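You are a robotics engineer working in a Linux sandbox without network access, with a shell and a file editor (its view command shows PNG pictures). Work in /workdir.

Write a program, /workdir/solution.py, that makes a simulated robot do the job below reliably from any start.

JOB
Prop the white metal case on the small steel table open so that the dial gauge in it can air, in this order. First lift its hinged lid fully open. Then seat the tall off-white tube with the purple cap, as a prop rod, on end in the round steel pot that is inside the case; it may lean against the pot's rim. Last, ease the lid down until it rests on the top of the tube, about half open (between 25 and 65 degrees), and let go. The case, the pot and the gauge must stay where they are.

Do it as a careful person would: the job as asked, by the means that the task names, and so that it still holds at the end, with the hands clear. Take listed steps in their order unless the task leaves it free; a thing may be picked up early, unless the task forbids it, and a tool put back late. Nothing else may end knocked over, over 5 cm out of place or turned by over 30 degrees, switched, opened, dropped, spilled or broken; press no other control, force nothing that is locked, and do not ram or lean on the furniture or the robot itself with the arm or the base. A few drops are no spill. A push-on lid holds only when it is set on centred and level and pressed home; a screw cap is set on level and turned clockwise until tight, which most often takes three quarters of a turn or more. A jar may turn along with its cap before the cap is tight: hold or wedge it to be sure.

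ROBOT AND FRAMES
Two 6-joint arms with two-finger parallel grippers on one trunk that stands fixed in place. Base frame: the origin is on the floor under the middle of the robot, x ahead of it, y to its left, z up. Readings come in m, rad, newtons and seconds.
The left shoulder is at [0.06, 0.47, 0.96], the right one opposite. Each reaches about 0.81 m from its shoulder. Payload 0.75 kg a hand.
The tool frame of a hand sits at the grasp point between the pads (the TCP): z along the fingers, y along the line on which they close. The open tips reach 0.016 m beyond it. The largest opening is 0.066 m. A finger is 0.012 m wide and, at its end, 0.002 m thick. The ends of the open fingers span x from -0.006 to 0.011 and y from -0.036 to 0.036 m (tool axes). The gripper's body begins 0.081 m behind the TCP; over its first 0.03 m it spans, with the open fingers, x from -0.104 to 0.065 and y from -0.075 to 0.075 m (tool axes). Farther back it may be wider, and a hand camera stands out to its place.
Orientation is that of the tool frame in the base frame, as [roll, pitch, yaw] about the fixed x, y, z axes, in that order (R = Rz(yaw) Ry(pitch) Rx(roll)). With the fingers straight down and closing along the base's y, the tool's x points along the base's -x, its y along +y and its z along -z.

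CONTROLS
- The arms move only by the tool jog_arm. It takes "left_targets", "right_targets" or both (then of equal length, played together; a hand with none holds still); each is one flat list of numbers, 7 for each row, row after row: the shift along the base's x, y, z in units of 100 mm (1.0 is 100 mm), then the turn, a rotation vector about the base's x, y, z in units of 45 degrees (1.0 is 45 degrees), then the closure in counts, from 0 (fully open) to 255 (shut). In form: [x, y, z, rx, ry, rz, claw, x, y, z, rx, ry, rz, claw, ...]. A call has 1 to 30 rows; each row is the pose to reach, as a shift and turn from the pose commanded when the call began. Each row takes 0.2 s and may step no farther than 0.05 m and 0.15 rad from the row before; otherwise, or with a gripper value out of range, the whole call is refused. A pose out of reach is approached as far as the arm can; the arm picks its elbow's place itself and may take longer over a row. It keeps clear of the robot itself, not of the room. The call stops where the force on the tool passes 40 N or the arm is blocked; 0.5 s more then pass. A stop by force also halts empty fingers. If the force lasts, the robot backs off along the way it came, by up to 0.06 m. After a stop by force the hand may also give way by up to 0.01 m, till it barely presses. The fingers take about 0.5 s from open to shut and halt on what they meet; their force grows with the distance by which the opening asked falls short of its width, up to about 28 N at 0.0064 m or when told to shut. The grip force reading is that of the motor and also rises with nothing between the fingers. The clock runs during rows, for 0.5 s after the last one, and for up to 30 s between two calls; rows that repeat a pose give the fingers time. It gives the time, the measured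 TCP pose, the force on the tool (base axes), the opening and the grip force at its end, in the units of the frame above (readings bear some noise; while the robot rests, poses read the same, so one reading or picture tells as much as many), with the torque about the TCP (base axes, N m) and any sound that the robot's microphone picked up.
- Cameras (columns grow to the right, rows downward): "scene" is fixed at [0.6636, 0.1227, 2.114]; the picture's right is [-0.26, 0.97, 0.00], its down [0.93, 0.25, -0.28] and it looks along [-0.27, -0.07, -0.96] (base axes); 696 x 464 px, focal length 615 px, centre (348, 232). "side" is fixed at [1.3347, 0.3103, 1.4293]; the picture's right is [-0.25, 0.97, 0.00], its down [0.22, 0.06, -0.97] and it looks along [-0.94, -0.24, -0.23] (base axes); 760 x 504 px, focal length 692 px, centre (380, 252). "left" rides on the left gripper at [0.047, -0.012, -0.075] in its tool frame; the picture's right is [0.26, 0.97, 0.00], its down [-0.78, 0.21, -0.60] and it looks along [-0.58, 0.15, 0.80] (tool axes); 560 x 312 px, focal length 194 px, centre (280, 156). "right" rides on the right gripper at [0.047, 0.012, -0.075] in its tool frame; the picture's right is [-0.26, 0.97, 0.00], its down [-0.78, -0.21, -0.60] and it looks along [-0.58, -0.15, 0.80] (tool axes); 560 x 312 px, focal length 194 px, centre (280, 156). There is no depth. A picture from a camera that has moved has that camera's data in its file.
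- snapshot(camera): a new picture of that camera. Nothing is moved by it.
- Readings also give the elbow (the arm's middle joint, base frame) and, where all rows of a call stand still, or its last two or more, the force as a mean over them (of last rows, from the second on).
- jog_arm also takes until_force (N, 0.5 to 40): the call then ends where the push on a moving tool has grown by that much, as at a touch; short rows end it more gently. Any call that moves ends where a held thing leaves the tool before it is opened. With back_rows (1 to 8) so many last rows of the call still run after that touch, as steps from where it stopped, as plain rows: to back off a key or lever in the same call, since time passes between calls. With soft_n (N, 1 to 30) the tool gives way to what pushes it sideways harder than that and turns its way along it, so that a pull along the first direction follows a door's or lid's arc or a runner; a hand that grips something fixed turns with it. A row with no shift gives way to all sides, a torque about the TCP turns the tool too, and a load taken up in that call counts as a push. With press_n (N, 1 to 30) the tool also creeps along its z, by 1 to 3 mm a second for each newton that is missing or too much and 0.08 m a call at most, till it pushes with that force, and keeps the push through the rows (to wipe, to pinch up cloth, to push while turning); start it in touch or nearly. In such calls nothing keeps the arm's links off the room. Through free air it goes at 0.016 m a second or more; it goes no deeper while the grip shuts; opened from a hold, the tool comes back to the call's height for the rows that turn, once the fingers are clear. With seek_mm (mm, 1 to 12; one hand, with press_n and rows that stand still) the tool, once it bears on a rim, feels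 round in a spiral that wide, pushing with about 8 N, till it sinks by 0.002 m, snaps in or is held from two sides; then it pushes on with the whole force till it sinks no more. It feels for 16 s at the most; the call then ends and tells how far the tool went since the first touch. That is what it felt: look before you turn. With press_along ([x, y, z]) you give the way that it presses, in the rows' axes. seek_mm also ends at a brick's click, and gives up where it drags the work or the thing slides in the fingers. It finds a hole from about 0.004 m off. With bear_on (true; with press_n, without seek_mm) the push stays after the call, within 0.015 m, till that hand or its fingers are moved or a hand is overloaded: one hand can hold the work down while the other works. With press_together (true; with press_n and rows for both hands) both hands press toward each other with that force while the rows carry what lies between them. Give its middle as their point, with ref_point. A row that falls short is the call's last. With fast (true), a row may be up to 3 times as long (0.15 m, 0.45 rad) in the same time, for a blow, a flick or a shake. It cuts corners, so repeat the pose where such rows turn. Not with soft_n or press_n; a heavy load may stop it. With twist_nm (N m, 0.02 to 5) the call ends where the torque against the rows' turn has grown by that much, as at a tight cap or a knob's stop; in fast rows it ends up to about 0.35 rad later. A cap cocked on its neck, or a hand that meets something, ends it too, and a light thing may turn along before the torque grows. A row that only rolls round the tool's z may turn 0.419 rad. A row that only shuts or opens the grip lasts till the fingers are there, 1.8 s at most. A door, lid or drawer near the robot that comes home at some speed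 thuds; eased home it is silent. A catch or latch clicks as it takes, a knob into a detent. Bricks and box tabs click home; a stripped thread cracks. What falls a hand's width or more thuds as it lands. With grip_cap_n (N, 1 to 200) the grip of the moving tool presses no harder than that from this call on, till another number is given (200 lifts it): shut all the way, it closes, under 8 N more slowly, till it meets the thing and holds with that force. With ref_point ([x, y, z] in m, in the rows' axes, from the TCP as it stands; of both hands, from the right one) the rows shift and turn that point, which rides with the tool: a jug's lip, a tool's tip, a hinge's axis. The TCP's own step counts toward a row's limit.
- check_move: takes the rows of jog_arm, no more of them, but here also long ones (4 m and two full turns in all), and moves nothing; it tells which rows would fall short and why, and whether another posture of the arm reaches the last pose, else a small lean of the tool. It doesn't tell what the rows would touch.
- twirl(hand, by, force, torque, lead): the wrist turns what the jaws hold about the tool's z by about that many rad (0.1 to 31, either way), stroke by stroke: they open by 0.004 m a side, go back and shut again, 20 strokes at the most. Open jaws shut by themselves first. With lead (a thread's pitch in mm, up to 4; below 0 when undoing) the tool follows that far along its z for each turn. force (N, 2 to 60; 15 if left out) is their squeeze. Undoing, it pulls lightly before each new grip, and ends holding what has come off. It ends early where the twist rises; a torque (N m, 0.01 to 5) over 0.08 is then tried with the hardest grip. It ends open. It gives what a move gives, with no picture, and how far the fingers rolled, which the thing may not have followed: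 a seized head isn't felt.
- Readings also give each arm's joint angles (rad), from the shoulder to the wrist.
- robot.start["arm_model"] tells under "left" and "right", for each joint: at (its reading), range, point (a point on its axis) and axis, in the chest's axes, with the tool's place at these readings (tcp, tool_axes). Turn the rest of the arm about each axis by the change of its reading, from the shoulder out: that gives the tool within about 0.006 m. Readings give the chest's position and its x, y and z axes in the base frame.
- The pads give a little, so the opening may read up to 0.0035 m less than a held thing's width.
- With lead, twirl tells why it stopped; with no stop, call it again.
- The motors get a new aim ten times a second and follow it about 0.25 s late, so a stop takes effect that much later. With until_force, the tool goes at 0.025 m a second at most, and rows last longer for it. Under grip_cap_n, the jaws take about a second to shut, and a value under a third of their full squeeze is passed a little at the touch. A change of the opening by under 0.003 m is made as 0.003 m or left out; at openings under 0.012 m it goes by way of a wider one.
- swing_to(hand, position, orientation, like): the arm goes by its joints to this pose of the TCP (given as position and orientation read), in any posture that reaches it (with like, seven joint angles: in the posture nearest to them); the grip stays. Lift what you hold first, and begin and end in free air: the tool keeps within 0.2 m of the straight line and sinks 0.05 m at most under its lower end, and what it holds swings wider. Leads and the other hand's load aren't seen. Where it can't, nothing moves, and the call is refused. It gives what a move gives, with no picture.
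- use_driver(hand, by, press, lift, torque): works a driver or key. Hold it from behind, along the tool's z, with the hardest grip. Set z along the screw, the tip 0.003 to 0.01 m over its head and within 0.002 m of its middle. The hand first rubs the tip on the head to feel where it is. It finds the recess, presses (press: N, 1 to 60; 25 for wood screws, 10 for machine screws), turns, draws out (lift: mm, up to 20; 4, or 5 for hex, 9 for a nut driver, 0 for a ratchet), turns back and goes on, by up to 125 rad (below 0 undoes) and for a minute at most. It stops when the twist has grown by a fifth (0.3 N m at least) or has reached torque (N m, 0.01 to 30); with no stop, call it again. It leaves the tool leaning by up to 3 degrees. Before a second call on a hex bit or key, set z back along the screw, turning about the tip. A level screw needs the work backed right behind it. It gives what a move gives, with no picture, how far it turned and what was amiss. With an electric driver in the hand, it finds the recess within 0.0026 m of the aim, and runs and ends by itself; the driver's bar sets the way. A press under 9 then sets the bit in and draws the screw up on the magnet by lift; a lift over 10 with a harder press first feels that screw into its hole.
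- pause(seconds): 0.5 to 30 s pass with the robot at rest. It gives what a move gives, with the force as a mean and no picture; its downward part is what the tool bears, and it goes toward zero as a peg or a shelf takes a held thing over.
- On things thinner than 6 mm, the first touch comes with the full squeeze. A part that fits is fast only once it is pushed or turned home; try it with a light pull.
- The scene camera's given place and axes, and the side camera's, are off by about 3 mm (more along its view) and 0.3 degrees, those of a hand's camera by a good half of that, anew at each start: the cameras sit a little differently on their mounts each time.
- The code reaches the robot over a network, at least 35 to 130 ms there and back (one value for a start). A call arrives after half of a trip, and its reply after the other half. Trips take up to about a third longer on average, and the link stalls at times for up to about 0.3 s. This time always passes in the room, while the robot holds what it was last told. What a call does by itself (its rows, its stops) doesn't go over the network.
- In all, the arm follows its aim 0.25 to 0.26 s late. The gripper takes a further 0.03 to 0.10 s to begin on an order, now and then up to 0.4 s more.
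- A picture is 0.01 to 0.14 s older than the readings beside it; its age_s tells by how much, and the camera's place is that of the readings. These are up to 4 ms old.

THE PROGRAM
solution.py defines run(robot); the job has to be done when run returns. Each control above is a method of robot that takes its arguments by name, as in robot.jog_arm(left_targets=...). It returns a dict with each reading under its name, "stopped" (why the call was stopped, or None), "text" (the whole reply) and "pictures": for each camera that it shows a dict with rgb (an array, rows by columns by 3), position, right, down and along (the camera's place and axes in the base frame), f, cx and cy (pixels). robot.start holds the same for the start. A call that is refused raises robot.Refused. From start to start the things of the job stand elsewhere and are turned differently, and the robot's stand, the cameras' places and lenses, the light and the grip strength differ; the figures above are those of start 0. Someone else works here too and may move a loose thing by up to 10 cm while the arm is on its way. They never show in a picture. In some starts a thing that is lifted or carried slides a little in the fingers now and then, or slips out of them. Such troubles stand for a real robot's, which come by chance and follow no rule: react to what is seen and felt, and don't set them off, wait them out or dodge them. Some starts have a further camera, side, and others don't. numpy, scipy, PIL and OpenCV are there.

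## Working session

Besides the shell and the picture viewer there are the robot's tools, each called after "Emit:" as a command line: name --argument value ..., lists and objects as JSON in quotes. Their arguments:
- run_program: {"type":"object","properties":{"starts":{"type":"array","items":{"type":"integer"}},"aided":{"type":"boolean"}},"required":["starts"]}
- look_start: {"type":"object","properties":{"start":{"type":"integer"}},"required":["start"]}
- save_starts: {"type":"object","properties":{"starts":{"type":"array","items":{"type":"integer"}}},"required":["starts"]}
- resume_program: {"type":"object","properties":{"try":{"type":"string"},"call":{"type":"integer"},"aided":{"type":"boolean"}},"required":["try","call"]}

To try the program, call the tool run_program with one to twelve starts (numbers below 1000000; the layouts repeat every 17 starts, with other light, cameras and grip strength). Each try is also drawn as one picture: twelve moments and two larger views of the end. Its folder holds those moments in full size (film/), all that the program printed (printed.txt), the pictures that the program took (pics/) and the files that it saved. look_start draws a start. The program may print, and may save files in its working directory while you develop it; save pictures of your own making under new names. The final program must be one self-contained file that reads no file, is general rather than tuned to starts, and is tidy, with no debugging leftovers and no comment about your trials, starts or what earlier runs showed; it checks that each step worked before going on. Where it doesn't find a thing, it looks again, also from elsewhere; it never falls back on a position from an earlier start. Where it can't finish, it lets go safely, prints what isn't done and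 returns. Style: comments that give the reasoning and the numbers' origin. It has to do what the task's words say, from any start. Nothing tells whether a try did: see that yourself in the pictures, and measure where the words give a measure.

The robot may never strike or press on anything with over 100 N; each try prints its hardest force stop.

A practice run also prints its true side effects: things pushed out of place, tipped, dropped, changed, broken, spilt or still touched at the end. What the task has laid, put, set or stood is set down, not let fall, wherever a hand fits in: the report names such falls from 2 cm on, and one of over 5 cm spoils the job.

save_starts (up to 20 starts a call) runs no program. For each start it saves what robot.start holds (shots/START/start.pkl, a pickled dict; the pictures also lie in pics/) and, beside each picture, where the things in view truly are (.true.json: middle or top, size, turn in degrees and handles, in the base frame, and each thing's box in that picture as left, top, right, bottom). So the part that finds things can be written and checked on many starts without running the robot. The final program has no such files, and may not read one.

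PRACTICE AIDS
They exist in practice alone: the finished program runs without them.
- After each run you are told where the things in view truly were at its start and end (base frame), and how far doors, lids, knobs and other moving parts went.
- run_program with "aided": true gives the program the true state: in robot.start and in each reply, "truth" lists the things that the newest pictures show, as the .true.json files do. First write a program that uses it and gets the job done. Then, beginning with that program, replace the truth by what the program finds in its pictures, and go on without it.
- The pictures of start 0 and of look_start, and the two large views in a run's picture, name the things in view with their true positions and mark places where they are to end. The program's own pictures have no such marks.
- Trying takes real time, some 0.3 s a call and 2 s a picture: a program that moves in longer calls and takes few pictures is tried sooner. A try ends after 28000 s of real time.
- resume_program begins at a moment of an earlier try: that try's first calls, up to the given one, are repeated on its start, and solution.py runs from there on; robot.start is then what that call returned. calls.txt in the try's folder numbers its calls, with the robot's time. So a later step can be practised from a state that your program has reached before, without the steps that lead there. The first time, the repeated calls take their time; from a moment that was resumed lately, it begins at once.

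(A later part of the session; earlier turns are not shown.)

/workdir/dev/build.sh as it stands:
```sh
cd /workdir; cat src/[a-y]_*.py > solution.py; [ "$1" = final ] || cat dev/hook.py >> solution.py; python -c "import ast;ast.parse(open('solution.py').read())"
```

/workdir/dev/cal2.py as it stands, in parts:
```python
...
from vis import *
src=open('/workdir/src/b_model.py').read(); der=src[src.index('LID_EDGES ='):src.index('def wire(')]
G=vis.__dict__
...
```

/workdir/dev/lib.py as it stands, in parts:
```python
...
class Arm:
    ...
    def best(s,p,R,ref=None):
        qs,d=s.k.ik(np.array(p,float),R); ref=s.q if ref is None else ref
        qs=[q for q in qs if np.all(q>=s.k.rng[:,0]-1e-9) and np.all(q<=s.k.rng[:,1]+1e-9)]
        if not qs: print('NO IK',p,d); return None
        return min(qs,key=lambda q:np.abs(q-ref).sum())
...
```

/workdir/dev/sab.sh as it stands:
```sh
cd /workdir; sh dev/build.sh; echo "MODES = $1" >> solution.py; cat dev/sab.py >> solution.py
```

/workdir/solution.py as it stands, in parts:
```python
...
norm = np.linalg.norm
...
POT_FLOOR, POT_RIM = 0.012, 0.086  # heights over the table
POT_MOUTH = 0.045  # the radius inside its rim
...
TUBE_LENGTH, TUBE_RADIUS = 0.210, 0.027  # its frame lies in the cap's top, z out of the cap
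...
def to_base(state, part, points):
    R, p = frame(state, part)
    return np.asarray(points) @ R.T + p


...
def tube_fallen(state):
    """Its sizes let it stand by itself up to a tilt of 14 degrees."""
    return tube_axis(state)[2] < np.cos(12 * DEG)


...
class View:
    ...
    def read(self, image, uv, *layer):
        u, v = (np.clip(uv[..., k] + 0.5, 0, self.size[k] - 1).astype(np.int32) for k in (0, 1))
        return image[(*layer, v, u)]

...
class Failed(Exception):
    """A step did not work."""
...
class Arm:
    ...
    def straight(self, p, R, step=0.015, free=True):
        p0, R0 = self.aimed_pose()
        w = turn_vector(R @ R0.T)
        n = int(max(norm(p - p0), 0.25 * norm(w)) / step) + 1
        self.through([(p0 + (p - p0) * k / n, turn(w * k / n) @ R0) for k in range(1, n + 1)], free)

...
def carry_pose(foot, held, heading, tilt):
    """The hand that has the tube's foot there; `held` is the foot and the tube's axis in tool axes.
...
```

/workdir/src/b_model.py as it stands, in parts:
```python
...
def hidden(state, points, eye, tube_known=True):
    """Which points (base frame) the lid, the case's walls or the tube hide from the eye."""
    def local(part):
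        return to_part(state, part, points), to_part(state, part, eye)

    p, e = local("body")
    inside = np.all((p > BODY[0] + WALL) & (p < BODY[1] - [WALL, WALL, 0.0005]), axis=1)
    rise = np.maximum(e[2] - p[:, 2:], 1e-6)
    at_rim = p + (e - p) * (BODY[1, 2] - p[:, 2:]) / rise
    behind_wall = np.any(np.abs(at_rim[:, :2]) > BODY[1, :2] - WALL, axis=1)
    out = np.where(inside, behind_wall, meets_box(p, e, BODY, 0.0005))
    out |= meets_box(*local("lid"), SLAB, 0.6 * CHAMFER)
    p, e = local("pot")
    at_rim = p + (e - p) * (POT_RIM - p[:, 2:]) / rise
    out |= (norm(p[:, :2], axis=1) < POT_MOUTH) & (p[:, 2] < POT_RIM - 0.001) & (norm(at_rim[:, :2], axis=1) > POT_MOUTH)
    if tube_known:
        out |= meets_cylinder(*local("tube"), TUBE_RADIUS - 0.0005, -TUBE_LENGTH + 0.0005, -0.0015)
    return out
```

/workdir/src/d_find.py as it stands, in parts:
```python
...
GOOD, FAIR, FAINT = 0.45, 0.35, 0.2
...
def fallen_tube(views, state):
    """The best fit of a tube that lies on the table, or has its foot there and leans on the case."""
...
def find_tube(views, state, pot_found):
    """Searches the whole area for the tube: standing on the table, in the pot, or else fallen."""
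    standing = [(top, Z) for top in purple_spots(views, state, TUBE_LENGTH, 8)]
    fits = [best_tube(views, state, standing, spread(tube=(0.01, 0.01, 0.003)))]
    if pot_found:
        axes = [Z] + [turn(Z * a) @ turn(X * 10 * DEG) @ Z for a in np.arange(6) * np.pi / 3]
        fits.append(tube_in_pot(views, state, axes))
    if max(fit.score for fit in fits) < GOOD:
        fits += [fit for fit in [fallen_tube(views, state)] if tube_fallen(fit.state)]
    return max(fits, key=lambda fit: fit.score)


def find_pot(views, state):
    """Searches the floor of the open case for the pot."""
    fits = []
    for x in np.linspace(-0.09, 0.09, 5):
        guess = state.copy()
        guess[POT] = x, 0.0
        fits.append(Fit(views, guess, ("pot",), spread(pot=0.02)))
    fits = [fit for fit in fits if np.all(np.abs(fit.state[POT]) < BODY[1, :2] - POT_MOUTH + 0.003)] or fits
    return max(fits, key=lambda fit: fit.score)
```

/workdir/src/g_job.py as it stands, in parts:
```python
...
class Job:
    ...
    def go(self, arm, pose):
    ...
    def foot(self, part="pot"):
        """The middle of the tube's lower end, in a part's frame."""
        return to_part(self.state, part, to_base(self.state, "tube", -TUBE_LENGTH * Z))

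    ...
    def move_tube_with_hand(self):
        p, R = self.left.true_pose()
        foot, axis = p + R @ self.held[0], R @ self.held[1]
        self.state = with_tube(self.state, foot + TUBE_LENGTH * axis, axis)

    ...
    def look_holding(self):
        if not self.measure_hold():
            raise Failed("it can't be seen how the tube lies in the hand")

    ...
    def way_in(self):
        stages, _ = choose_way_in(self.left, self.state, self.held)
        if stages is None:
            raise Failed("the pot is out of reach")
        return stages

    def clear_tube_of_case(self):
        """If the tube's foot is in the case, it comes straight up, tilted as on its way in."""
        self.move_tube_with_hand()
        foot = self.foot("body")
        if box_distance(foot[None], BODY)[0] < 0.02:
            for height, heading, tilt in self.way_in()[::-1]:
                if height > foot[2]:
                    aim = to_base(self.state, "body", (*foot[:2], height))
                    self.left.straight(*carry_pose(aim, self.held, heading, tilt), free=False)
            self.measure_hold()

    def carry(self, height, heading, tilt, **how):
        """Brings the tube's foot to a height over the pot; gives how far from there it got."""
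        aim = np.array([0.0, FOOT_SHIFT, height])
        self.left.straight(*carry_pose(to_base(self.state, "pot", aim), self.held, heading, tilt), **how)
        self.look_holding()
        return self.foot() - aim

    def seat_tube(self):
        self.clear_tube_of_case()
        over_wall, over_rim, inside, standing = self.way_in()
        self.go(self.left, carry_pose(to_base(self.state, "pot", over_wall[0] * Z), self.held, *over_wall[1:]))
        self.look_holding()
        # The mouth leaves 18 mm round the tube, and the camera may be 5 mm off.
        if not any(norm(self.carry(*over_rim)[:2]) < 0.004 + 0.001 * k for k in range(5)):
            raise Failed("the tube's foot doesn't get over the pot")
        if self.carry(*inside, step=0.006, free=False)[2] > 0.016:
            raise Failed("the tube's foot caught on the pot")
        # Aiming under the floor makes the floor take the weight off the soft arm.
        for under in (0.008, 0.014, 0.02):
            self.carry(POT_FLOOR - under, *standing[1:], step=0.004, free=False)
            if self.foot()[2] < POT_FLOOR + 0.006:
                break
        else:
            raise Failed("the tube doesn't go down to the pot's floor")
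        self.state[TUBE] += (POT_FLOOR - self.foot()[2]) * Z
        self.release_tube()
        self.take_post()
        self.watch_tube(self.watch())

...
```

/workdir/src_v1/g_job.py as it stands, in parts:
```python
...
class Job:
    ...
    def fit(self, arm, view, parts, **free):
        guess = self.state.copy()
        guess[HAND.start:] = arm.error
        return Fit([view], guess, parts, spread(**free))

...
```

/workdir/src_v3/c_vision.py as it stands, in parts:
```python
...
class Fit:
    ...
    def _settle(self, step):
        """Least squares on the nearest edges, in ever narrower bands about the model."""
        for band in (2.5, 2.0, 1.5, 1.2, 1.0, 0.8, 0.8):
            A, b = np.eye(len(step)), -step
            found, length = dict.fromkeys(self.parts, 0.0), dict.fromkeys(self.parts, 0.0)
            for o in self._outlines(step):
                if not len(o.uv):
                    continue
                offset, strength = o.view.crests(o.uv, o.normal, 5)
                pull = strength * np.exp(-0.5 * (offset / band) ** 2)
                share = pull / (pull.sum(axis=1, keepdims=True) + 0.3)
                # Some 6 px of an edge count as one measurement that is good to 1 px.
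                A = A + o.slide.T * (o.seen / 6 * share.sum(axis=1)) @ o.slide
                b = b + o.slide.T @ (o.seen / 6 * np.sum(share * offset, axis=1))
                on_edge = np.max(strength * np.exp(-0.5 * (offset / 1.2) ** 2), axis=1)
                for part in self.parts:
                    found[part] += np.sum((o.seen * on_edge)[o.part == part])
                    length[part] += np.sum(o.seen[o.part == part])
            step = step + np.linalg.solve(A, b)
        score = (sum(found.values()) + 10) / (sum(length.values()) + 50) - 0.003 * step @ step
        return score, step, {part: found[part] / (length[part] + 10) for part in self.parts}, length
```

```bash
cd /workdir && cat src/f_plan.py; cat dev/sab.py; cat dev/hook.py
```

```text
# ------------------------------------------------------------------------------------------------
# Choosing poses
# ------------------------------------------------------------------------------------------------
SIDE_ROOM = 0.68  # the hands stay about as far to the side as the robot's own stand goes
BAR_GAP = 0.036  # wide enough for the aim's error, and the lower finger still clears the lid
BAR_DEPTH = 0.003  # the bar lies this far behind the TCP, well inside the pads
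BAR_STANDOFF, TUBE_STANDOFF = 0.08, 0.085  # from where a hand first looks at what it will grip
TUBE_LIFT = 0.075
HEADINGS = np.arange(-180, 180, 10) * DEG
CARRY_BOX = np.array([[-0.056, 0.07, 0.083], [0.056, 0.105, 0.095]])
BAR_BOX = np.array([[-0.06, 0.12, 0.0], [0.06, 0.131, 0.044]])


def clearance(state, balls, spare=(), others=None):
    """The least room between the balls and the things; `spare` names what the hand is to work at."""
    p = balls[:, :3]
    in_case, in_lid = to_part(state, "body", p), to_part(state, "lid", p)
    # Small things lie about on the table, so only the fingers ever go lower than those.
    lowest = np.where(balls[:, 3] < 0.01, -0.015, 0.03) if "table" in spare else 0.045
    room = [box_distance(in_case, BODY), box_distance(in_case, CARRY_BOX), box_distance(in_lid, SLAB),
            in_case[:, 2] - lowest, SIDE_ROOM - np.abs(p[:, 1])]
    if "bar" not in spare:
        room.append(box_distance(in_lid, BAR_BOX))
    if "tube" not in spare:
        in_tube = to_part(state, "tube", p)
        flat = np.c_[norm(in_tube[:, :2], axis=1), in_tube[:, 2]]
        room.append(box_distance(flat, np.array([[-1, -TUBE_LENGTH], [CAP_RADIUS, 0]])) - 0.008)
    if others is not None:
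        room.append(np.min(norm(p[:, None] - others[:, :3], axis=2) - others[:, 3], axis=1))
    return np.min(np.min(room, axis=0) - balls[:, 3])


TOO_MUCH_TROUBLE = 12  # a span 25 mm over the longest, or the hand's balls 6 mm deep in something


def trouble(arm, state, pose, gap, spare=(), others=None, room=0.02):
    """What speaks against a pose: about 1 where posture or room get tight, infinite out of reach."""
    q = arm.inverse(*pose)
    if q is None:
        return np.inf
    lack = max(0.0, 1 - clearance(state, arm.balls(q, gap), spare, others) / room)
    return arm.awkwardness(q) + (1.7 * lack) ** 3


def best_of(choices, troubles):
    """The choice whose worst trouble plus its dislike (the first value yielded) is least."""
    best, least = None, np.inf
    for choice in choices:
        values = troubles(*choice)
        dislike = total = next(values)
        for value in values:
            total = max(total, dislike + value)
            if total >= least:
                break
        if total < least:
            best, least = choice, total
    return best, least


def backed(pose, distance, up=0.0):
    p, R = pose
    return p - distance * R[:, 2] + up * Z, R


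class BarGrip:
    """A hand's hold on the bar while the lid goes from `first` to `last`.

    The hand stands `along` the bar, leans along it, and is rolled about it from square to the lid.
    It turns with the lid but for `slip`, which the bar turns in the pads to spare the wrist. That
    is done by 70 degrees: later on the pads' friction on the bar would drag the light case."""

    def __init__(self, first, last, along, roll, lean, slip):
        self.first, self.last, self.along, self.roll, self.lean, self.slip = first, last, along, roll, lean, slip

    def pose(self, state):
        share = np.clip((state[LID] - self.first) / (min(self.last, 70 * DEG) - self.first), 0, 1)
        rolled = turn(X * (self.roll - share * self.slip))
        y, z = rolled @ Y, rolled @ turn(-Y * self.lean) @ -Z
        R = frame(state, "lid")[0] @ np.c_[np.cross(y, z), y, z]
        return to_base(state, "lid", BAR + self.along * X) + BAR_DEPTH * R[:, 2], R

    def arc(self, state, tcp, first, last, step):
        """Poses from one angle to another, on the arc through where the hand is in this state."""
        offset, poses = tcp - self.pose(state)[0], []
        for angle in np.linspace(first, last, int(abs(last - first) / step) + 2)[1:]:
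            at = with_lid(state, angle)
            p, R = self.pose(at)
            # Over the top of the arc the hand bears down a little (6 mm is about 2.5 N):
            # were it to pull up instead, the case would lift and slide.
            down = np.interp(angle, [35 * DEG, 60 * DEG], [0, 0.006])
            poses.append((p + offset - down * (frame(at, "lid")[0] @ unit(BAR)), R))
        return poses


def choose_bar_grip(arm, state, first, last, alongs, taker=None):
    """The best BarGrip between two angles of the lid (None if there is none), and its trouble.
    `taker` is the arm, as balls, beside which the hand opens at the last angle."""
    def troubles(along, roll, lean, slip):
        yield 0.3 * (roll / (50 * DEG)) ** 2 + 0.3 * (lean / (20 * DEG) - 1) ** 2 + 0.3 * (slip / (30 * DEG)) ** 2
        grip = BarGrip(first, last, along, roll, lean, slip)
        yield trouble(arm, state, grip.pose(state), BAR_GAP, ("bar",), room=0.012)
        yield trouble(arm, state, backed(grip.pose(state), BAR_STANDOFF), BAR_GAP, ("bar",))
        for angle in np.linspace(last, first, 6):
            at = with_lid(state, angle)
            yield trouble(arm, at, grip.pose(at), 0.01, ("bar",), room=0.012)
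        if taker is not None:
            at = with_lid(state, last)
            yield trouble(arm, at, grip.pose(at), BAR_GAP, ("bar",), taker, room=0.012)

    choices = grid(alongs, np.arange(-70, 71, 5) * DEG, np.arange(0, 46, 5) * DEG, np.arange(0, 51, 10) * DEG)
    choice, cost = best_of(choices, troubles)
    return None if choice is None else BarGrip(first, last, *choice), cost


def choose_lid_grips(left, right, state):
    """The right hand's grip, and before it the left's if that has to lift the bar within its reach.

    The right hand works the lid from the hinge's side, which leaves the opening to the left one."""
    near_end, far_end = [-0.033], [0.02, 0.03]  # of the bar's straight part, less half a finger
    grip, cost = choose_bar_grip(right, state, min(state[LID], 35 * DEG), LID_STOP, near_end)
    lift = None
    if cost > 3 and state[LID] < 5 * DEG:
        for angle in np.array([15, 20, 25, 30, 35]) * DEG:
            at = with_lid(state, angle)
            take, take_cost = choose_bar_grip(right, at, angle, LID_STOP, near_end)
            if take_cost < cost:
                taker = right.balls(right.inverse(*take.pose(at)), BAR_GAP)
                give, give_cost = choose_bar_grip(left, state, 0.0, angle, far_end, taker)
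                if give_cost < cost:
                    lift, grip, cost = give, take, max(give_cost, take_cost)
    if grip is None:
        raise Failed("the lid's bar is out of reach")
    return lift, grip


def level_axes(heading, pitch):
    """Tool axes for fingers that close level and point `pitch` below level, the camera on top."""
    return turn(Z * heading) @ turn(Y * pitch) @ np.c_[Z, -Y, X]


def choose_look_pose(arm, state, spot, bearing, distance, rise):
    """An easy pose that points at a spot from about this bearing, distance and rise over it."""
    def pose(d_bearing, d_distance, d_rise):
        R = level_axes(bearing + d_bearing, np.arctan2(rise + d_rise, distance + d_distance + 0.055))
        return spot + (rise + d_rise) * Z - (distance + d_distance) * (turn(Z * (bearing + d_bearing)) @ X), R

    def troubles(*change):
        yield np.sum((np.array(change) / (30 * DEG, 0.06, 0.05)) ** 2)
        for lid in (state[LID], 30 * DEG):
            yield trouble(arm, with_lid(state, lid), pose(*change), FULL_GAP, room=0.05)

    change, _ = best_of(grid(np.arange(-45, 46, 15) * DEG, [-0.06, -0.03, 0, 0.03], [-0.03, 0, 0.03]), troubles)
    if change is None:
        raise Failed("there is no pose from which to look")
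    return pose(*change)


def tube_pose(state, heading, pitch, below, roll=0.0):
    """The hand on the tube, `below` its cap, with the tube's axis just behind the TCP."""
    R = frame(state, "tube")[0] @ level_axes(heading, pitch) @ turn(Z * roll)
    return to_base(state, "tube", -below * Z) + 0.004 * R[:, 2], R


def hold_of(state, pose):
    """The tube's foot and axis in the tool axes of a hand in this pose."""
    p, R = pose
    return (to_base(state, "tube", -TUBE_LENGTH * Z) - p) @ R, tube_axis(state) @ R


def carry_pose(foot, held, heading, tilt):
    """The hand that has the tube's foot there; `held` is the foot and the tube's axis in tool axes.
    A tilt swings the foot forward, which brings the wrist back toward the shoulder."""
    foot_in_tool, axis = held
    forward = unit(Z - axis * axis[2])
    R = turn(Z * heading) @ turn(-Y * tilt) @ np.array([forward, np.cross(axis, forward), axis])
    return foot - R @ foot_in_tool, R


# Heights of the foot over the table on its way into the pot, and how far it may be tilted there:
# over the case's wall, just over the pot's rim, half-way down, and standing.
WAY_IN = ((BODY[1, 2] + 0.035, 30 * DEG), (POT_RIM + 0.02, 18 * DEG), (0.058, 10 * DEG), (POT_FLOOR, 4 * DEG))


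def choose_way_in(arm, state, held):
    """The stages of WAY_IN as (height, heading, tilt), or None, and the trouble with them."""
    def tilt_at(heading, height, most):
        def troubles(tilt):
            yield 0.3 * (tilt / most) ** 2
            pose = carry_pose(to_base(state, "pot", height * Z), held, heading, tilt)
            yield trouble(arm, state, pose, FULL_GAP, ("tube",))
        return best_of(np.linspace(0, most, 5)[:, None], troubles)

    def troubles(heading):
        yield 0.3 * ((heading - state[YAW] + 85 * DEG) / (25 * DEG)) ** 2
        for height, most in WAY_IN[::-1]:
            yield tilt_at(heading, height, most)[1]

    choice, cost = best_of(state[YAW] + np.arange(-120, -29, 7.5)[:, None] * DEG, troubles)
    if choice is None:
        return None, cost
    return [(height, choice[0], tilt_at(choice[0], height, most)[0][0]) for height, most in WAY_IN], cost


def pick_troubles(arm, state, pose, spare=("tube",)):
    p, R = pose
    for pose in ((p, R), backed((p, R), TUBE_STANDOFF), (p + TUBE_LIFT * Z, R)):
        yield trouble(arm, state, pose, FULL_GAP, spare)


def choose_way_down(arm, state, held, spot):
    """The heading with which to stand the tube on a spot of the table, and the trouble with it."""
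    def troubles(heading):
        pose = carry_pose(spot, held, heading, 0.0)
        q = arm.inverse(*pose)
        yield np.inf if q is None else 0.1 * norm(q - arm.aim)
        yield from pick_troubles(arm, state, pose)

    choice, cost = best_of(HEADINGS[:, None], troubles)
    return None if choice is None else choice[0], cost


def choose_tube_grip(arm, state, spot):
    """The arguments of tube_pose that suit both the tube's place and its goal, and their trouble.

    A standing tube is taken for the pot, just so far under its cap that the hand's camera still
    sees that. A fallen one is taken from above at its middle, where it won't swing in the fingers,
    to be stood on the spot first; there a steep pitch would bring the camera against it."""
    fallen, at_goal = tube_fallen(state), {}
    liked = -Z if fallen else turn(Z * -75 * DEG) @ X

    def troubles(heading, *hold):
        pitch, below, roll = hold
        pose = tube_pose(state, heading, *hold)
        yield 1.2 * (1 - liked @ turn(state[TUBE_TURN]) @ turn(Z * heading) @ X) \
            + 0.3 * (pitch / (15 * DEG) - 1.3) ** 2 + 20 * abs(below - 0.055) + roll / 10
        yield from pick_troubles(arm, state, pose, ("tube", "table") if fallen else ("tube",))
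        if hold not in at_goal:
            held = hold_of(state, pose)
            at_goal[hold] = (choose_way_down(arm, state, held, spot) if fallen else choose_way_in(arm, state, held))[-1]
        yield at_goal[hold]

    steepest, belows, rolls = (25, [TUBE_LENGTH / 2], [0.0, np.pi]) if fallen else (45, [0.05, 0.055], [0.0])
    return best_of(grid(HEADINGS, np.arange(0, steepest + 1, 5) * DEG, belows, rolls), troubles)


def travel(arm, state, pose, others, load, slower):
    """Takes the hand to a pose by its joints, on a bent way where things are on the straight one."""
    goal, spare = arm.inverse(*pose), ("tube",) if len(load) else ()
    if goal is None:
        raise Failed(f"the {arm.side} arm can't reach its next pose")

    def room(q):
        return clearance(state, arm.balls(q, arm.gap, load), spare, others)

    def curve(bend, t):
        return arm.aim + np.outer(t, goal - arm.aim) + np.outer(4 * t * (1 - t), bend)

    # Near its ends a way can't have more room than they have.
    wanted = np.interp(np.arange(1, 20), [0, 5, 15, 20], np.minimum([room(arm.aim), 1, 1, room(goal)], 0.04))

    def troubles(*bend):
        yield norm(bend)
        for q, least in zip(curve(bend, np.arange(1, 20) / 20), wanted):
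            yield arm.awkwardness(q) + (max(0.0, least - room(q)) / 0.015) ** 2

    bends = np.random.default_rng(0).normal(size=(400, 7)) * [0.2, 0.2, 0, 0.25, 0.3, 0.3, 0.3]
    bend, _ = best_of(bends * np.linspace(0, 1, len(bends))[:, None] ** 0.7, troubles)
    # Rows of 0.08 rad on average, half of that with a load, with a soft start and end.
    rows = int(np.max(np.abs(goal - arm.aim) + 2 * np.abs(bend)) / (0.04 if len(load) else 0.08) * slower) + 2
    arm.follow(list(curve(bend, np.sin(np.arange(1, rows + 1) / rows * np.pi / 2) ** 2)))


def withdraw(arm, state, least):
    """Draws an open hand back along its fingers, as far as gives it the most room."""
    poses = [backed(arm.true_pose(), distance, up) for distance in least + np.arange(0, 0.081, 0.02)
             for up in (0.0, 0.1 * distance)]
    arm.straight(*min(poses, key=lambda pose: trouble(arm, state, pose, arm.gap, room=0.06)), step=0.01)


# ======== practice only: the wrapper itself drops the tube or spoils a belief, to exercise the recovery ========
_fired = []
def _drop(job):
    _fired.append(1); print('TEST DROP at', _i(job.left.p)); job.left.set_gap(FULL_GAP, rows=4); job.left.set_gap(0, rows=4)
_mode = [None]
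_ji3 = Job.__init__
def _ji4(self, robot):
    _t = robot.start['truth']; _t = _t['things'] if isinstance(_t, dict) else _t; _c = [x['centre'] for x in _t if x['name'] == 'grease cartridge'][0]; _mode[0] = MODES.get('%.3f' % _c[0], 'none'); print('TEST MODE', _mode[0])
    _ji3(self, robot)
    if 'noside' in _mode[0]: self.fixed_cameras = ['scene']
Job.__init__ = _ji4
_follow = Arm.follow
def _follow2(self, path, free=True):
    job = _JOB[0]; who = _who(); m = _mode[0].split()[0]
    share = {('lift', 'lift_tube'): 0.6, ('early', 'seat_tube'): 0.35, ('mid', 'seat_tube'): 0.55, ('late', 'seat_tube'): 0.9}.get((m, who))
    if share and not _fired and self is job.left:
        k = int(len(path) * share); _follow(self, path[:k], False); _drop(job); path = path[k:]
    _follow(self, path, free)
Arm.follow = _follow2
_lt = Job.locate_tube
def _lt2(self):
    _lt(self)
    if _mode[0].startswith('tube') and not _fired: _fired.append(1); self.state[TUBE] += [0.05, 0.07, 0]
Job.locate_tube = _lt2
_tl = Job.take_lid
def _tl2(self):
    if _mode[0].startswith('case') and not _fired: _fired.append(1); self.state[CASE] += [float(v) for v in _mode[0].split()[1:3]] + [0]
    _tl(self)
_tp = Job.take_post
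def _tp2(self):
    if _mode[0].startswith('post') and not _fired: _fired.append(1); self.state[CASE] += [float(v) for v in _mode[0].split()[1:3]] + [0]
    _tp(self)
Job.take_post = _tp2
Job.take_lid = _tl2

_lift = Job.lift_tube
def _lift2(self):
    m = _mode[0].split()
    if m[0] == 'topple' and not _fired:
        p, R = self.left.true_pose(); w = turn(Z * float(m[1]) * DEG) @ Y * 24 * DEG
        self.left.straight(p + 0.035 * Z, turn(w) @ R, free=False); _drop(self)
    _lift(self)
Job.lift_tube = _lift2

_ml = Job.move_lid
def _ml2(self, arm, poses):
    m = _mode[0].split()
    if m[0] == 'lid' and not _fired and arm is self.right and (m[1] == 'down') == self.lid_opened and (self.state[LID] / DEG - float(m[2])) * (1 if m[1] == 'up' else -1) > 0:
        _fired.append(1); print('TEST LID SLIP at %.0f' % (self.state[LID] / DEG)); arm.set_gap(BAR_GAP); p, R = arm.aimed_pose(); arm.straight(*backed((p, R), 0.03), free=False); arm.set_gap(0); self.check_bar(arm)
    _ml(self, arm, poses)
Job.move_lid = _ml2
_carry = Job.carry
def _carry2(self, height, *a, **k):
    r = _carry(self, height, *a, **k)
    if _mode[0].startswith('catch') and height < 0.06 and len(_fired) < int(_mode[0].split()[1]): _fired.append(1); raise Failed('TEST caught')
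    return r
Job.carry = _carry2


# ======== development wrapper ========
import pickle, time, traceback, sys
np.set_printoptions(precision=4, suppress=True, linewidth=200)
_LOG = []; _TRUE = {}; _run = run; _JOB = []; _MOVES = []
def _who():
    f = sys._getframe(2); names = []
    while f:
        if 'self' in f.f_locals and isinstance(f.f_locals['self'], Job) and f.f_code.co_name not in ('look_at_tube', 'look', 'refine', 'believe', 'view', 'go', '<genexpr>'): names.append(f.f_code.co_name)
        f = f.f_back
    return names[0] if names else ''
class _Spy:
    def __init__(s, robot): s._r = robot; s.start = robot.start; s.Refused = robot.Refused; s._t(robot.start); s.n = 0
    def _t(s, r):
        t = r.get('truth'); t = t['things'] if isinstance(t, dict) else t
        for x in t or []:
            if 'centre' in x: _TRUE[x['name']] = x
    def __getattr__(s, name):
        def call(**kw):
            r = getattr(s._r, name)(**kw); s.n += 1
            if name == 'snapshot': s._t(r)
            else: _MOVES.append((s.n, _who(), kw, {k: v for k, v in r.items() if k not in ('pictures', 'truth')}))
            extra = [l for l in r['text'].split('\n') if not l.startswith(('left_', 'right_', 'chest', 'time', 'taken')) and 'allow a turn' not in l and 'stops so far' not in l]
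            if name != 'snapshot' and (extra or r['stopped']): print('  TEXT', s.n, _who(), extra)
            return r
        return call
def _i(v, k=1000): return '[' + ' '.join('%d' % round(x * k) for x in v) + ']'
def _truth():
    out = ''
    if 'gauge case lid' in _TRUE:
        x = _TRUE['gauge case lid']; _TRUE.setdefault('p0', np.array(x['pivot']))
        out += 'lid %.1f piv %s' % (x['now'], _i(np.array(x['pivot']) - _TRUE['p0']))
        if 'oil pot' in _TRUE and 'grease cartridge' in _TRUE:
            t = _TRUE['grease cartridge']; d = np.array(t['centre']) - _TRUE['oil pot']['centre'] - [0, 0, 0.071]
            if norm(d[:2]) < 0.06: out += ' mid %s tilt %s' % (_i(d), t['tilt'])
    return out
def _note(f, views, side):
    job = _JOB[0]; s = f.state; arm = getattr(job, side); who = _who(); sg = np.abs(f.sigma).sum(axis=0)
    _LOG.append(dict(who=who, pics=[v._args for v in views], side=side, guess=f.guess.copy(), state=s.copy(), parts=f.parts, sigma=f.sigma, truth=dict(_TRUE), n=job.robot.n, score=f.score))
    txt = '%3d %s %s %.2f' % (job.robot.n, who[:10], side[0], f.score)
    if sg[HAND].any(): txt += ' e%s%s' % (_i(s[HAND]), _i(s[HAND_TURN], 1 / DEG))
    if sg[LID]: txt += ' LID %.1f' % (s[LID] / DEG)
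    if sg[0]: txt += ' d%s' % _i((s - f.guess)[:2])
    if sg[POT].any(): txt += ' POT%s' % _i(s[POT])
    if sg[TUBE].any():
        d = to_part(s, 'pot', to_base(s, 'tube', -0.105 * Z)) - [0, 0, 0.117]
        txt += ' mid%s foot%s tilt%s' % (_i(d), _i(to_part(s, 'pot', to_base(s, 'tube', -0.21 * Z))), _i(s[TUBE_TURN][:2], 1 / DEG)) if norm(d[:2]) < 0.06 and job.pot_found else ' dt%s' % _i((s - f.guess)[TUBE])
        if 'grease cartridge' in _TRUE and norm(d[:2]) > 0.06: txt += ' terr%s' % _i(to_base(s, 'tube', -0.105 * Z) - _TRUE['grease cartridge']['centre'])
    a = job.right if who == 'watch' else arm
    txt += ' %sm%s g%.1f' % (a.side[0], _i(a.p - a.forward(a.aim)[0]), a.gap * 1000)
    print(txt, '|', _truth())
_fi = Fit.__init__
def _fi2(self, views, *a, **k):
    _fi(self, views, *a, **k)
    if sys._getframe(1).f_code.co_name in ('refine', 'locate_pot'): _note(self, views, next((v._args[1].side for v in views if v._args[1]), 'left'))
Fit.__init__ = _fi2
def _wrap(fn):
    def g(views, *a, **k):
        f = fn(views, *a, **k); _note(f, views, 'left'); return f
    return g
find_case, find_pot, best_tube = _wrap(find_case), _wrap(find_pot), _wrap(best_tube)
_vi = View.__init__
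def _vi2(self, picture, arm=None, balls=np.zeros((0, 4))):
    import types
    _vi(self, picture, arm, balls); self._args = (picture, arm and types.SimpleNamespace(p=arm.p, R=arm.R, gap=arm.gap, side=arm.side), balls)
View.__init__ = _vi2
_ji = Job.__init__
def _ji2(self, robot): _ji(self, robot); _JOB.append(self)
Job.__init__ = _ji2
_wd = withdraw
def withdraw(arm, state, least=0.0):
    if _who() == 'release_bar':
        c = sys._getframe(1).f_locals['centred']; print('RELEASE', arm.side, 'off in tool axes', _i((arm.p - c) @ arm.R), 'before', _i((np.array(_MOVES[-2][3][arm.side + '_position']) - c) @ arm.R))
    _wd(arm, state, least)
def run(robot):
    t = time.time()
    try: _run(_Spy(robot))
    except Exception: print(traceback.format_exc()[-900:])
    pickle.dump(_LOG, open('log.pkl', 'wb')); pickle.dump(_MOVES, open('moves.pkl', 'wb')); print('real time %.0f' % (time.time() - t)); print(' ' * 2500)
```

```bash
cd /workdir && cp -r src src_v4 && python - <<'EOF'
import re
p='src/g_job.py'; s=open(p).read()
old=s[s.index("    def seat_tube(self):"):s.index("        if self.carry(*inside")]
new='''    def seat_tube(self):
        """Goes on from where the tube is, which after a failure may be half-way into the pot."""
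        self.move_tube_with_hand()
        over_pot = norm(self.foot()[:2]) < POT_MOUTH - TUBE_RADIUS
        if not over_pot:
            self.clear_tube_of_case()
        over_wall, over_rim, inside, standing = self.way_in()
        if not over_pot:
            self.go(self.left, carry_pose(to_base(self.state, "pot", over_wall[0] * Z), self.held, *over_wall[1:]))
        self.look_holding()
        # The mouth leaves 18 mm round the tube, and the camera may be 5 mm off.
        if self.foot()[2] > POT_RIM - 0.01:
            if not any(norm(self.carry(*over_rim)[:2]) < 0.004 + 0.001 * k for k in range(5)):
                raise Failed("the tube's foot doesn't get over the pot")
'''
s=s.replace(old,new)
s=s.replace("self.left.straight(*carry_pose(aim, self.held, heading, tilt), free=False)","self.left.straight(*carry_pose(aim, self.held, heading, tilt), step=0.005, free=False)")
open(p,'w').write(s)
p='src/d_find.py'; s=open(p).read()
old=s[s.index("    if max(fit.score for fit in fits) < GOOD:"):s.index("def find_pot")]
new='''    best = max(fits, key=lambda fit: fit.score)
    if best.score < GOOD:
        # Among so many ways to lie, a false one may fit by chance; so it has to fit clearly better.
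        fallen = fallen_tube(views, state)
        if tube_fallen(fallen.state) and fallen.score > best.score + 0.06:
            return fallen
    return best


'''
s=s.replace(old,new)
open(p,'w').write(s)
EOF
diff -r src_v4 src; sh dev/sab.sh "{'0.535':'catch 2','0.610':'catch 1','0.511':'topple 40','0.356':'mid','0.436':'catch 2','0.464':'topple 200'}"; python -m pyflakes solution.py 2>/dev/null | head
```

```text
diff -r src_v4/d_find.py src/d_find.py
110,112c110,116
<     if max(fit.score for fit in fits) < GOOD:
<         fits += [fit for fit in [fallen_tube(views, state)] if tube_fallen(fit.state)]
<     return max(fits, key=lambda fit: fit.score)
---
>     best = max(fits, key=lambda fit: fit.score)
>     if best.score < GOOD:
>         # Among so many ways to lie, a false one may fit by chance; so it has to fit clearly better.
>         fallen = fallen_tube(views, state)
>         if tube_fallen(fallen.state) and fallen.score > best.score + 0.06:
>             return fallen
>     return best
diff -r src_v4/g_job.py src/g_job.py
380c380
<                     self.left.straight(*carry_pose(aim, self.held, heading, tilt), free=False)
---
>                     self.left.straight(*carry_pose(aim, self.held, heading, tilt), step=0.005, free=False)
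391c391,395
<         self.clear_tube_of_case()
---
>         """Goes on from where the tube is, which after a failure may be half-way into the pot."""
>         self.move_tube_with_hand()
>         over_pot = norm(self.foot()[:2]) < POT_MOUTH - TUBE_RADIUS
>         if not over_pot:
>             self.clear_tube_of_case()
393c397,398
<         self.go(self.left, carry_pose(to_base(self.state, "pot", over_wall[0] * Z), self.held, *over_wall[1:]))
---
>         if not over_pot:
>             self.go(self.left, carry_pose(to_base(self.state, "pot", over_wall[0] * Z), self.held, *over_wall[1:]))
396,397c401,403
<         if not any(norm(self.carry(*over_rim)[:2]) < 0.004 + 0.001 * k for k in range(5)):
<             raise Failed("the tube's foot doesn't get over the pot")
---
>         if self.foot()[2] > POT_RIM - 0.01:
>             if not any(norm(self.carry(*over_rim)[:2]) < 0.004 + 0.001 * k for k in range(5)):
>                 raise Failed("the tube's foot doesn't get over the pot")
```

Emit:
run_program --starts '[15,32,0,1,2,3,7]' --aided true

```text
start 15: the program ran to its end; ended at 147 s after 85 calls; force stops 1, the hardest at 40 N; side effects: none; picture: runs/025_start15/film.png
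truly, at the start (base frame, m): gauge case lid middle [0.51, -0.167, 1.063], turned to -0.0 degrees (shut 0.0, open 100.0); grease cartridge middle [0.535, -0.004, 1.025], turned -64.0 degrees; oil pot middle [0.44, -0.148, 0.966], turned 90.0 degrees; gauge case middle [0.51, -0.155, 0.982], turned -180.0 degrees
truly, at the end (base frame, m): gauge case lid middle [0.513, -0.179, 1.124], turned to 44.8 degrees (shut 0.0, open 100.0); grease cartridge middle [0.439, -0.12, 1.039], turned -74.0 degrees; gauge case middle [0.513, -0.154, 0.982], turned 180.0 degrees; oil pot middle [0.441, -0.141, 0.966], turned 89.0 degrees; dial indicator middle [0.595, -0.167, 0.936], turned 90.0 degrees
truly, parts that move: gauge case lid turns from 0 (shut) to 100 (open) degrees: -0 at the start, -0 to 100 on the way, 44.8 at the end

start 32: the program ran to its end; ended at 146 s after 89 calls; force stops 1, the hardest at 40 N; side effects: none; picture: runs/025_start32/film.png
truly, at the start (base frame, m): gauge case lid middle [0.51, -0.167, 1.063], turned to -0.0 degrees (shut 0.0, open 100.0); grease cartridge middle [0.535, -0.004, 1.025], turned -64.0 degrees; oil pot middle [0.44, -0.148, 0.966], turned 90.0 degrees; gauge case middle [0.51, -0.155, 0.982], turned -180.0 degrees
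truly, at the end (base frame, m): gauge case lid middle [0.511, -0.178, 1.121], turned to 42.6 degrees (shut 0.0, open 100.0); grease cartridge middle [0.439, -0.121, 1.04], turned -79.0 degrees; gauge case middle [0.511, -0.155, 0.982], turned 180.0 degrees; oil pot middle [0.441, -0.146, 0.966], turned 89.0 degrees; dial indicator middle [0.594, -0.168, 0.936], turned 90.0 degrees; bronze bush middle [0.65, 0.132, 0.94], turned 90.0 degrees
truly, parts that move: gauge case lid turns from 0 (shut) to 100 (open) degrees: -0 at the start, -0 to 100 on the way, 42.6 at the end

start 0: the program ran to its end; ended at 126 s after 80 calls; force stops 0; side effects: none; picture: runs/025_start0/film.png
truly, at the start (base frame, m): gauge case lid middle [0.542, 0.001, 1.063], turned to -0.0 degrees (shut 0.0, open 100.0); grease cartridge middle [0.61, 0.185, 1.025], turned 156.0 degrees
truly, at the end (base frame, m): gauge case lid middle [0.545, -0.012, 1.122], turned to 43.4 degrees (shut 0.0, open 100.0); grease cartridge middle [0.47, 0.044, 1.04], turned 137.0 degrees; gauge case middle [0.545, 0.012, 0.982], turned -179.0 degrees; oil pot middle [0.474, 0.02, 0.967], turned 90.0 degrees; dial indicator middle [0.627, 0.001, 0.936], turned 91.0 degrees
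truly, parts that move: gauge case lid turns from 0 (shut) to 100 (open) degrees: -0 at the start, -0 to 100 on the way, 43.4 at the end

start 1: the program ran to its end; ended at 158 s after 94 calls; force stops 0; side effects: none; picture: runs/025_start1/film.png
truly, at the start (base frame, m): gauge case lid middle [0.507, 0.001, 1.063], turned to -0.0 degrees (shut 0.0, open 100.0); grease cartridge middle [0.511, 0.197, 1.025], turned -75.0 degrees; bronze bush middle [0.647, 0.3, 0.94], turned 90.0 degrees
truly, at the end (base frame, m): gauge case lid middle [0.507, -0.011, 1.121], turned to 42.9 degrees (shut 0.0, open 100.0); grease cartridge middle [0.435, 0.045, 1.04], turned -84.0 degrees; gauge case middle [0.507, 0.012, 0.982], turned -180.0 degrees; oil pot middle [0.436, 0.021, 0.967], turned 89.0 degrees; dial indicator middle [0.589, 0.0, 0.936], turned 90.0 degrees
truly, parts that move: gauge case lid turns from 0 (shut) to 100 (open) degrees: -0 at the start, -0 to 100 on the way, 42.9 at the end

start 2: the program ran to its end; ended at 235 s after 119 calls; force stops 0; side effects: none; picture: runs/025_start2/film.png
truly, at the start (base frame, m): gauge case lid middle [0.46, 0.002, 1.063], turned to -0.0 degrees (shut 0.0, open 100.0); grease cartridge middle [0.356, 0.18, 1.025], turned -7.0 degrees; bronze bush middle [0.6, 0.301, 0.94], turned 90.0 degrees
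truly, at the end (base frame, m): gauge case lid middle [0.463, -0.009, 1.122], turned to 43.2 degrees (shut 0.0, open 100.0); grease cartridge middle [0.395, 0.048, 1.04], turned 63.0 degrees; gauge case middle [0.463, 0.015, 0.982], turned -180.0 degrees; oil pot middle [0.393, 0.024, 0.967], turned 90.0 degrees; dial indicator middle [0.545, 0.003, 0.936], turned 90.0 degrees; bronze bush middle [0.6, 0.301, 0.94], turned 90.0 degrees
truly, parts that move: gauge case lid turns from 0 (shut) to 100 (open) degrees: -0 at the start, -0 to 100 on the way, 43.2 at the end

start 3: the program ran to its end; ended at 136 s after 87 calls; force stops 0; side effects: none; picture: runs/025_start3/film.png
truly, at the start (base frame, m): gauge case lid middle [0.405, 0.001, 1.063], turned to -0.0 degrees (shut 0.0, open 100.0); grease cartridge middle [0.436, 0.303, 1.025], turned -171.0 degrees; bronze bush middle [0.545, 0.3, 0.94], turned 90.0 degrees
truly, at the end (base frame, m): gauge case lid middle [0.405, -0.011, 1.121], turned to 42.9 degrees (shut 0.0, open 100.0); grease cartridge middle [0.335, 0.045, 1.04], turned -175.0 degrees; gauge case middle [0.405, 0.013, 0.982], turned -180.0 degrees; oil pot middle [0.335, 0.02, 0.966], turned 90.0 degrees; dial indicator middle [0.488, 0.0, 0.936], turned 90.0 degrees; bronze bush middle [0.545, 0.3, 0.94], turned 90.0 degrees
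truly, parts that move: gauge case lid turns from 0 (shut) to 100 (open) degrees: -0 at the start, -0 to 99 on the way, 42.9 at the end

start 7: the program ran to its end; ended at 154 s after 98 calls; force stops 0; side effects: none; picture: runs/025_start7/film.png
truly, at the start (base frame, m): gauge case lid middle [0.46, -0.127, 1.063], turned to -0.0 degrees (shut 0.0, open 100.0); grease cartridge middle [0.464, 0.177, 1.025], turned 101.0 degrees; gauge case middle [0.46, -0.115, 0.982], turned -180.0 degrees
truly, at the end (base frame, m): gauge case lid middle [0.457, -0.143, 1.122], turned to 43.1 degrees (shut 0.0, open 100.0); grease cartridge middle [0.383, -0.086, 1.04], turned 91.0 degrees; oil pot top [0.386, -0.112, 0.934], turned 90.0 degrees; gauge case middle [0.457, -0.12, 0.982], turned -179.0 degrees; oil pot middle [0.386, -0.11, 0.968], turned 90.0 degrees; dial indicator middle [0.54, -0.131, 0.936], turned 91.0 degrees; bronze bush middle [0.6, 0.172, 0.94], turned 90.0 degrees
truly, parts that move: gauge case lid turns from 0 (shut) to 100 (open) degrees: -0 at the start, -0 to 100 on the way, 43.1 at the end
```

```bash
cd /workdir && for s in 15 32 0 1 2 3 7; do echo "== $s"; grep -E "TEST|Attempt|Done|Not done|TEXT|Traceback" runs/025_start$s/printed.txt | cut -c1-220; done
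```

```text
== 15
TEST MODE catch 2
  TEXT 36 seat_tube ['stopped in row 3 (left hand): the force on the tool passed its limit at 40 N (the readings are from after the stop); the commanded pose is now the measured one']
Attempt 1 ended: TEST caught.
Attempt 2 ended: TEST caught.
Done: the lid rests on the tube at 44 degrees.
== 32
TEST MODE catch 2
  TEXT 36 seat_tube ['stopped in row 5 (left hand): the force on the tool passed its limit at 40 N (the readings are from after the stop); the commanded pose is now the measured one']
Attempt 1 ended: TEST caught.
Attempt 2 ended: TEST caught.
Done: the lid rests on the tube at 42 degrees.
== 0
TEST MODE catch 1
Attempt 1 ended: TEST caught.
Done: the lid rests on the tube at 43 degrees.
== 1
TEST MODE topple 40
TEST DROP at [509 184 1094]
Done: the lid rests on the tube at 42 degrees.
== 2
TEST MODE mid
TEST DROP at [379 95 1232]
Attempt 1 ended: the tube is not in the left hand.
Done: the lid rests on the tube at 43 degrees.
== 3
TEST MODE catch 2
Attempt 1 ended: TEST caught.
Attempt 2 ended: TEST caught.
Done: the lid rests on the tube at 43 degrees.
== 7
TEST MODE topple 200
TEST DROP at [468 178 1098]
Done: the lid rests on the tube at 42 degrees.
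```

View /workdir/runs/025_start15/film.png

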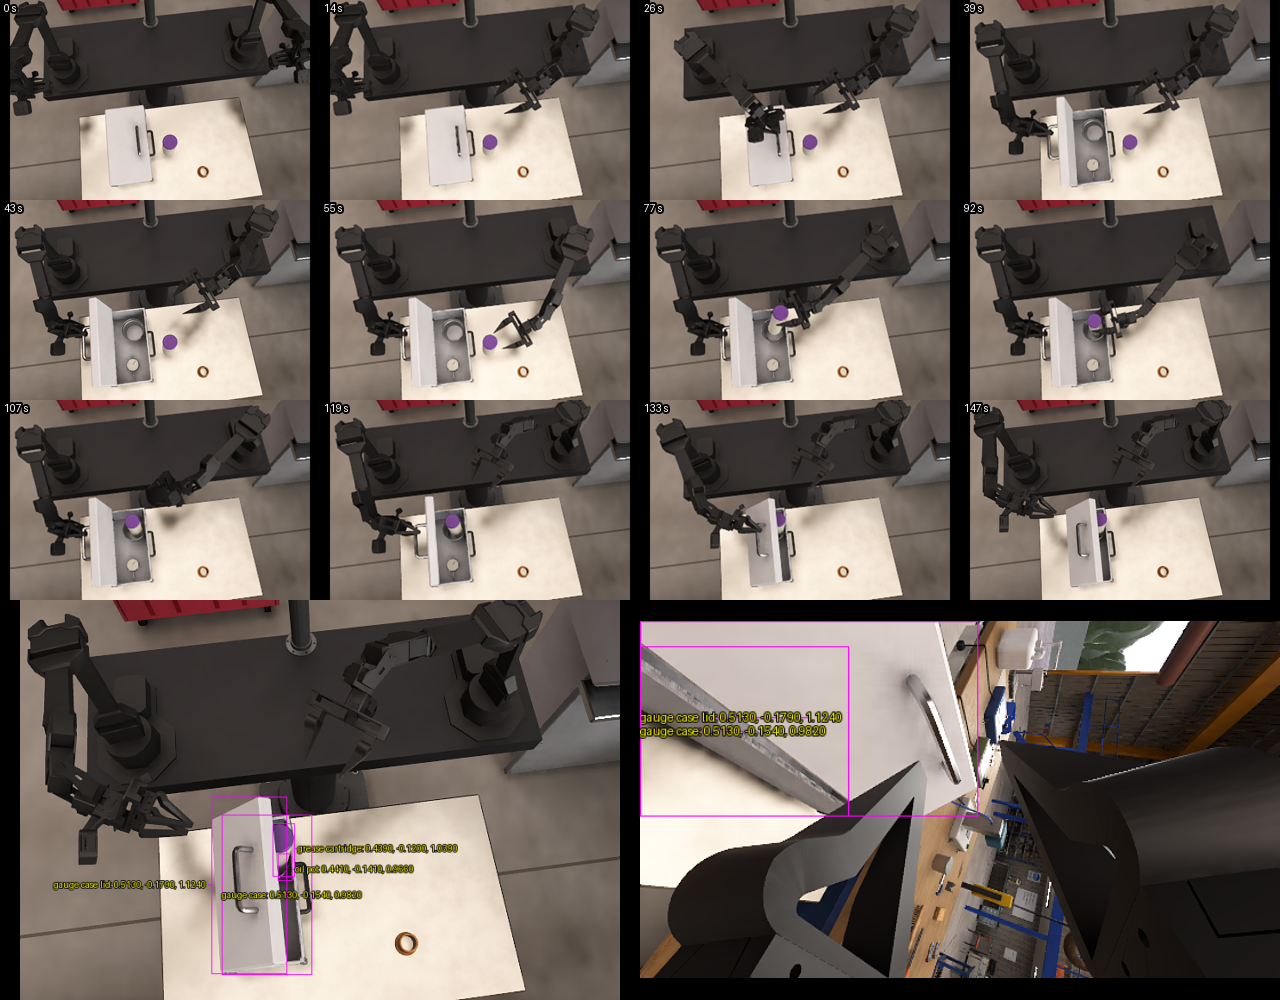

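```bash
cd /workdir && sh dev/build.sh final && wc -l solution.py && python - <<'EOF'
import ast, re
s=open('solution.py').read()
t=ast.parse(s)
names=set()
for n in ast.walk(t):
    if isinstance(n,(ast.FunctionDef,ast.ClassDef)): names.add(n.name)
    if isinstance(n,ast.Name) and isinstance(n.ctx,ast.Store): names.add(n.id)
    if isinstance(n,ast.Attribute) and isinstance(n.ctx,ast.Store): names.add(n.attr)
    if isinstance(n,ast.arg): names.add(n.arg)
for k in sorted(names):
    if len(re.findall(r'\b'+re.escape(k)+r'\b',s))<2: print('once:',k)
print('long:',[(i+1,len(l)) for i,l in enumerate(s.split('\n')) if len(l)>120])
for w in ('truth','open(','pickle','TEST','layout','trial','start ','debug','print('):
    print(w,[i+1 for i,l in enumerate(s.split('\n')) if w in l])
EOF
grep -n "self.length\|\.length" solution.py; tail -15 solution.py
```

```text
1530 solution.py
once: run
long: [(236, 121)]
truth []
open( []
pickle []
TEST []
layout []
trial []
start  [994]
debug []
print( [1518, 1526, 1529]
383:        self.score, step, self.match, self.length = max(settled, key=lambda s: s[0])
        to_do += ["the tube doesn't stand in the pot"] * (not self.tube_seated())
        to_do += ["the lid was not opened fully"] * (not self.lid_opened)
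        print("Not done: " + "; ".join(to_do[::-1]) + ".")


def run(robot):
    job = Job(robot)
    for attempt in range(ATTEMPTS):
        try:
            job.work(again=attempt > 0)
            print(f"Done: the lid rests on the tube at {job.state[LID] / DEG:.0f} degrees.")
            return
        except (Failed, robot.Refused) as trouble_met:
            print(f"Attempt {attempt + 1} ended: {trouble_met}.")
    job.give_up()
```

```bash
cd /workdir && python - <<'EOF'
p='src/c_vision.py'; s=open(p).read()
s=s.replace("self.score, step, self.match, self.length = max(settled","self.score, step, self.match = max(settled")
s=s.replace("for part in self.parts}, length\n","for part in self.parts}\n")
open(p,'w').write(s)
p='src/b_model.py'; s=open(p).read()
old="""    out |= (norm(p[:, :2], axis=1) < POT_MOUTH) & (p[:, 2] < POT_RIM - 0.001) & (norm(at_rim[:, :2], axis=1) > POT_MOUTH)
"""
new="""    inside = (norm(p[:, :2], axis=1) < POT_MOUTH) & (p[:, 2] < POT_RIM - 0.001)
    out |= inside & (norm(at_rim[:, :2], axis=1) > POT_MOUTH)
"""
assert old in s
s=s.replace(old,new)
s=s.replace('"""Which points (base frame) the lid, the case\'s walls or the tube hide from the eye."""','"""Which points (base frame) the lid, the walls of case and pot, or the tube hide from the eye."""')
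open(p,'w').write(s)
EOF
grep -rn "\.length" dev/*.py | head; sh dev/build.sh final && python -c "import ast;ast.parse(open('solution.py').read())" && sed -n 990,996p solution.py && awk 'length>120' solution.py | wc -l && cp solution.py solution_final_a.py && md5sum solution.py
```

```text
dev/v10.py:10:        print(n,k,sl,'%.2f len %d'%(f.score,f.length['tube']),'top in tool',((f.state[TUBE]-p)@R*1000).round(),'axis',(frame(f.state,'tube')[0][:,2]@R).round(3),'gap %.1f'%(a.gap*1000))
dev/v7.py:25:        f=Fit([v],g,('pot',),spread(pot=0.02)); out+=' | %s %.2f %4d %s'%(k,f.score,f.length['pot'],str(((f.state-s)[POT]*1000).round().astype(int)).ljust(9))
        for q, least in zip(curve(bend, np.arange(1, 20) / 20), wanted):
            yield arm.awkwardness(q) + (max(0.0, least - room(q)) / 0.015) ** 2

    bends = np.random.default_rng(0).normal(size=(400, 7)) * [0.2, 0.2, 0, 0.25, 0.3, 0.3, 0.3]
    bend, _ = best_of(bends * np.linspace(0, 1, len(bends))[:, None] ** 0.7, troubles)
    # Rows of 0.08 rad on average, half of that with a load, with a soft start and end.
    rows = int(np.max(np.abs(goal - arm.aim) + 2 * np.abs(bend)) / (0.04 if len(load) else 0.08) * slower) + 2
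0
e6fa365dd22e4e4e9e5f7065a55389f7  solution.py
```

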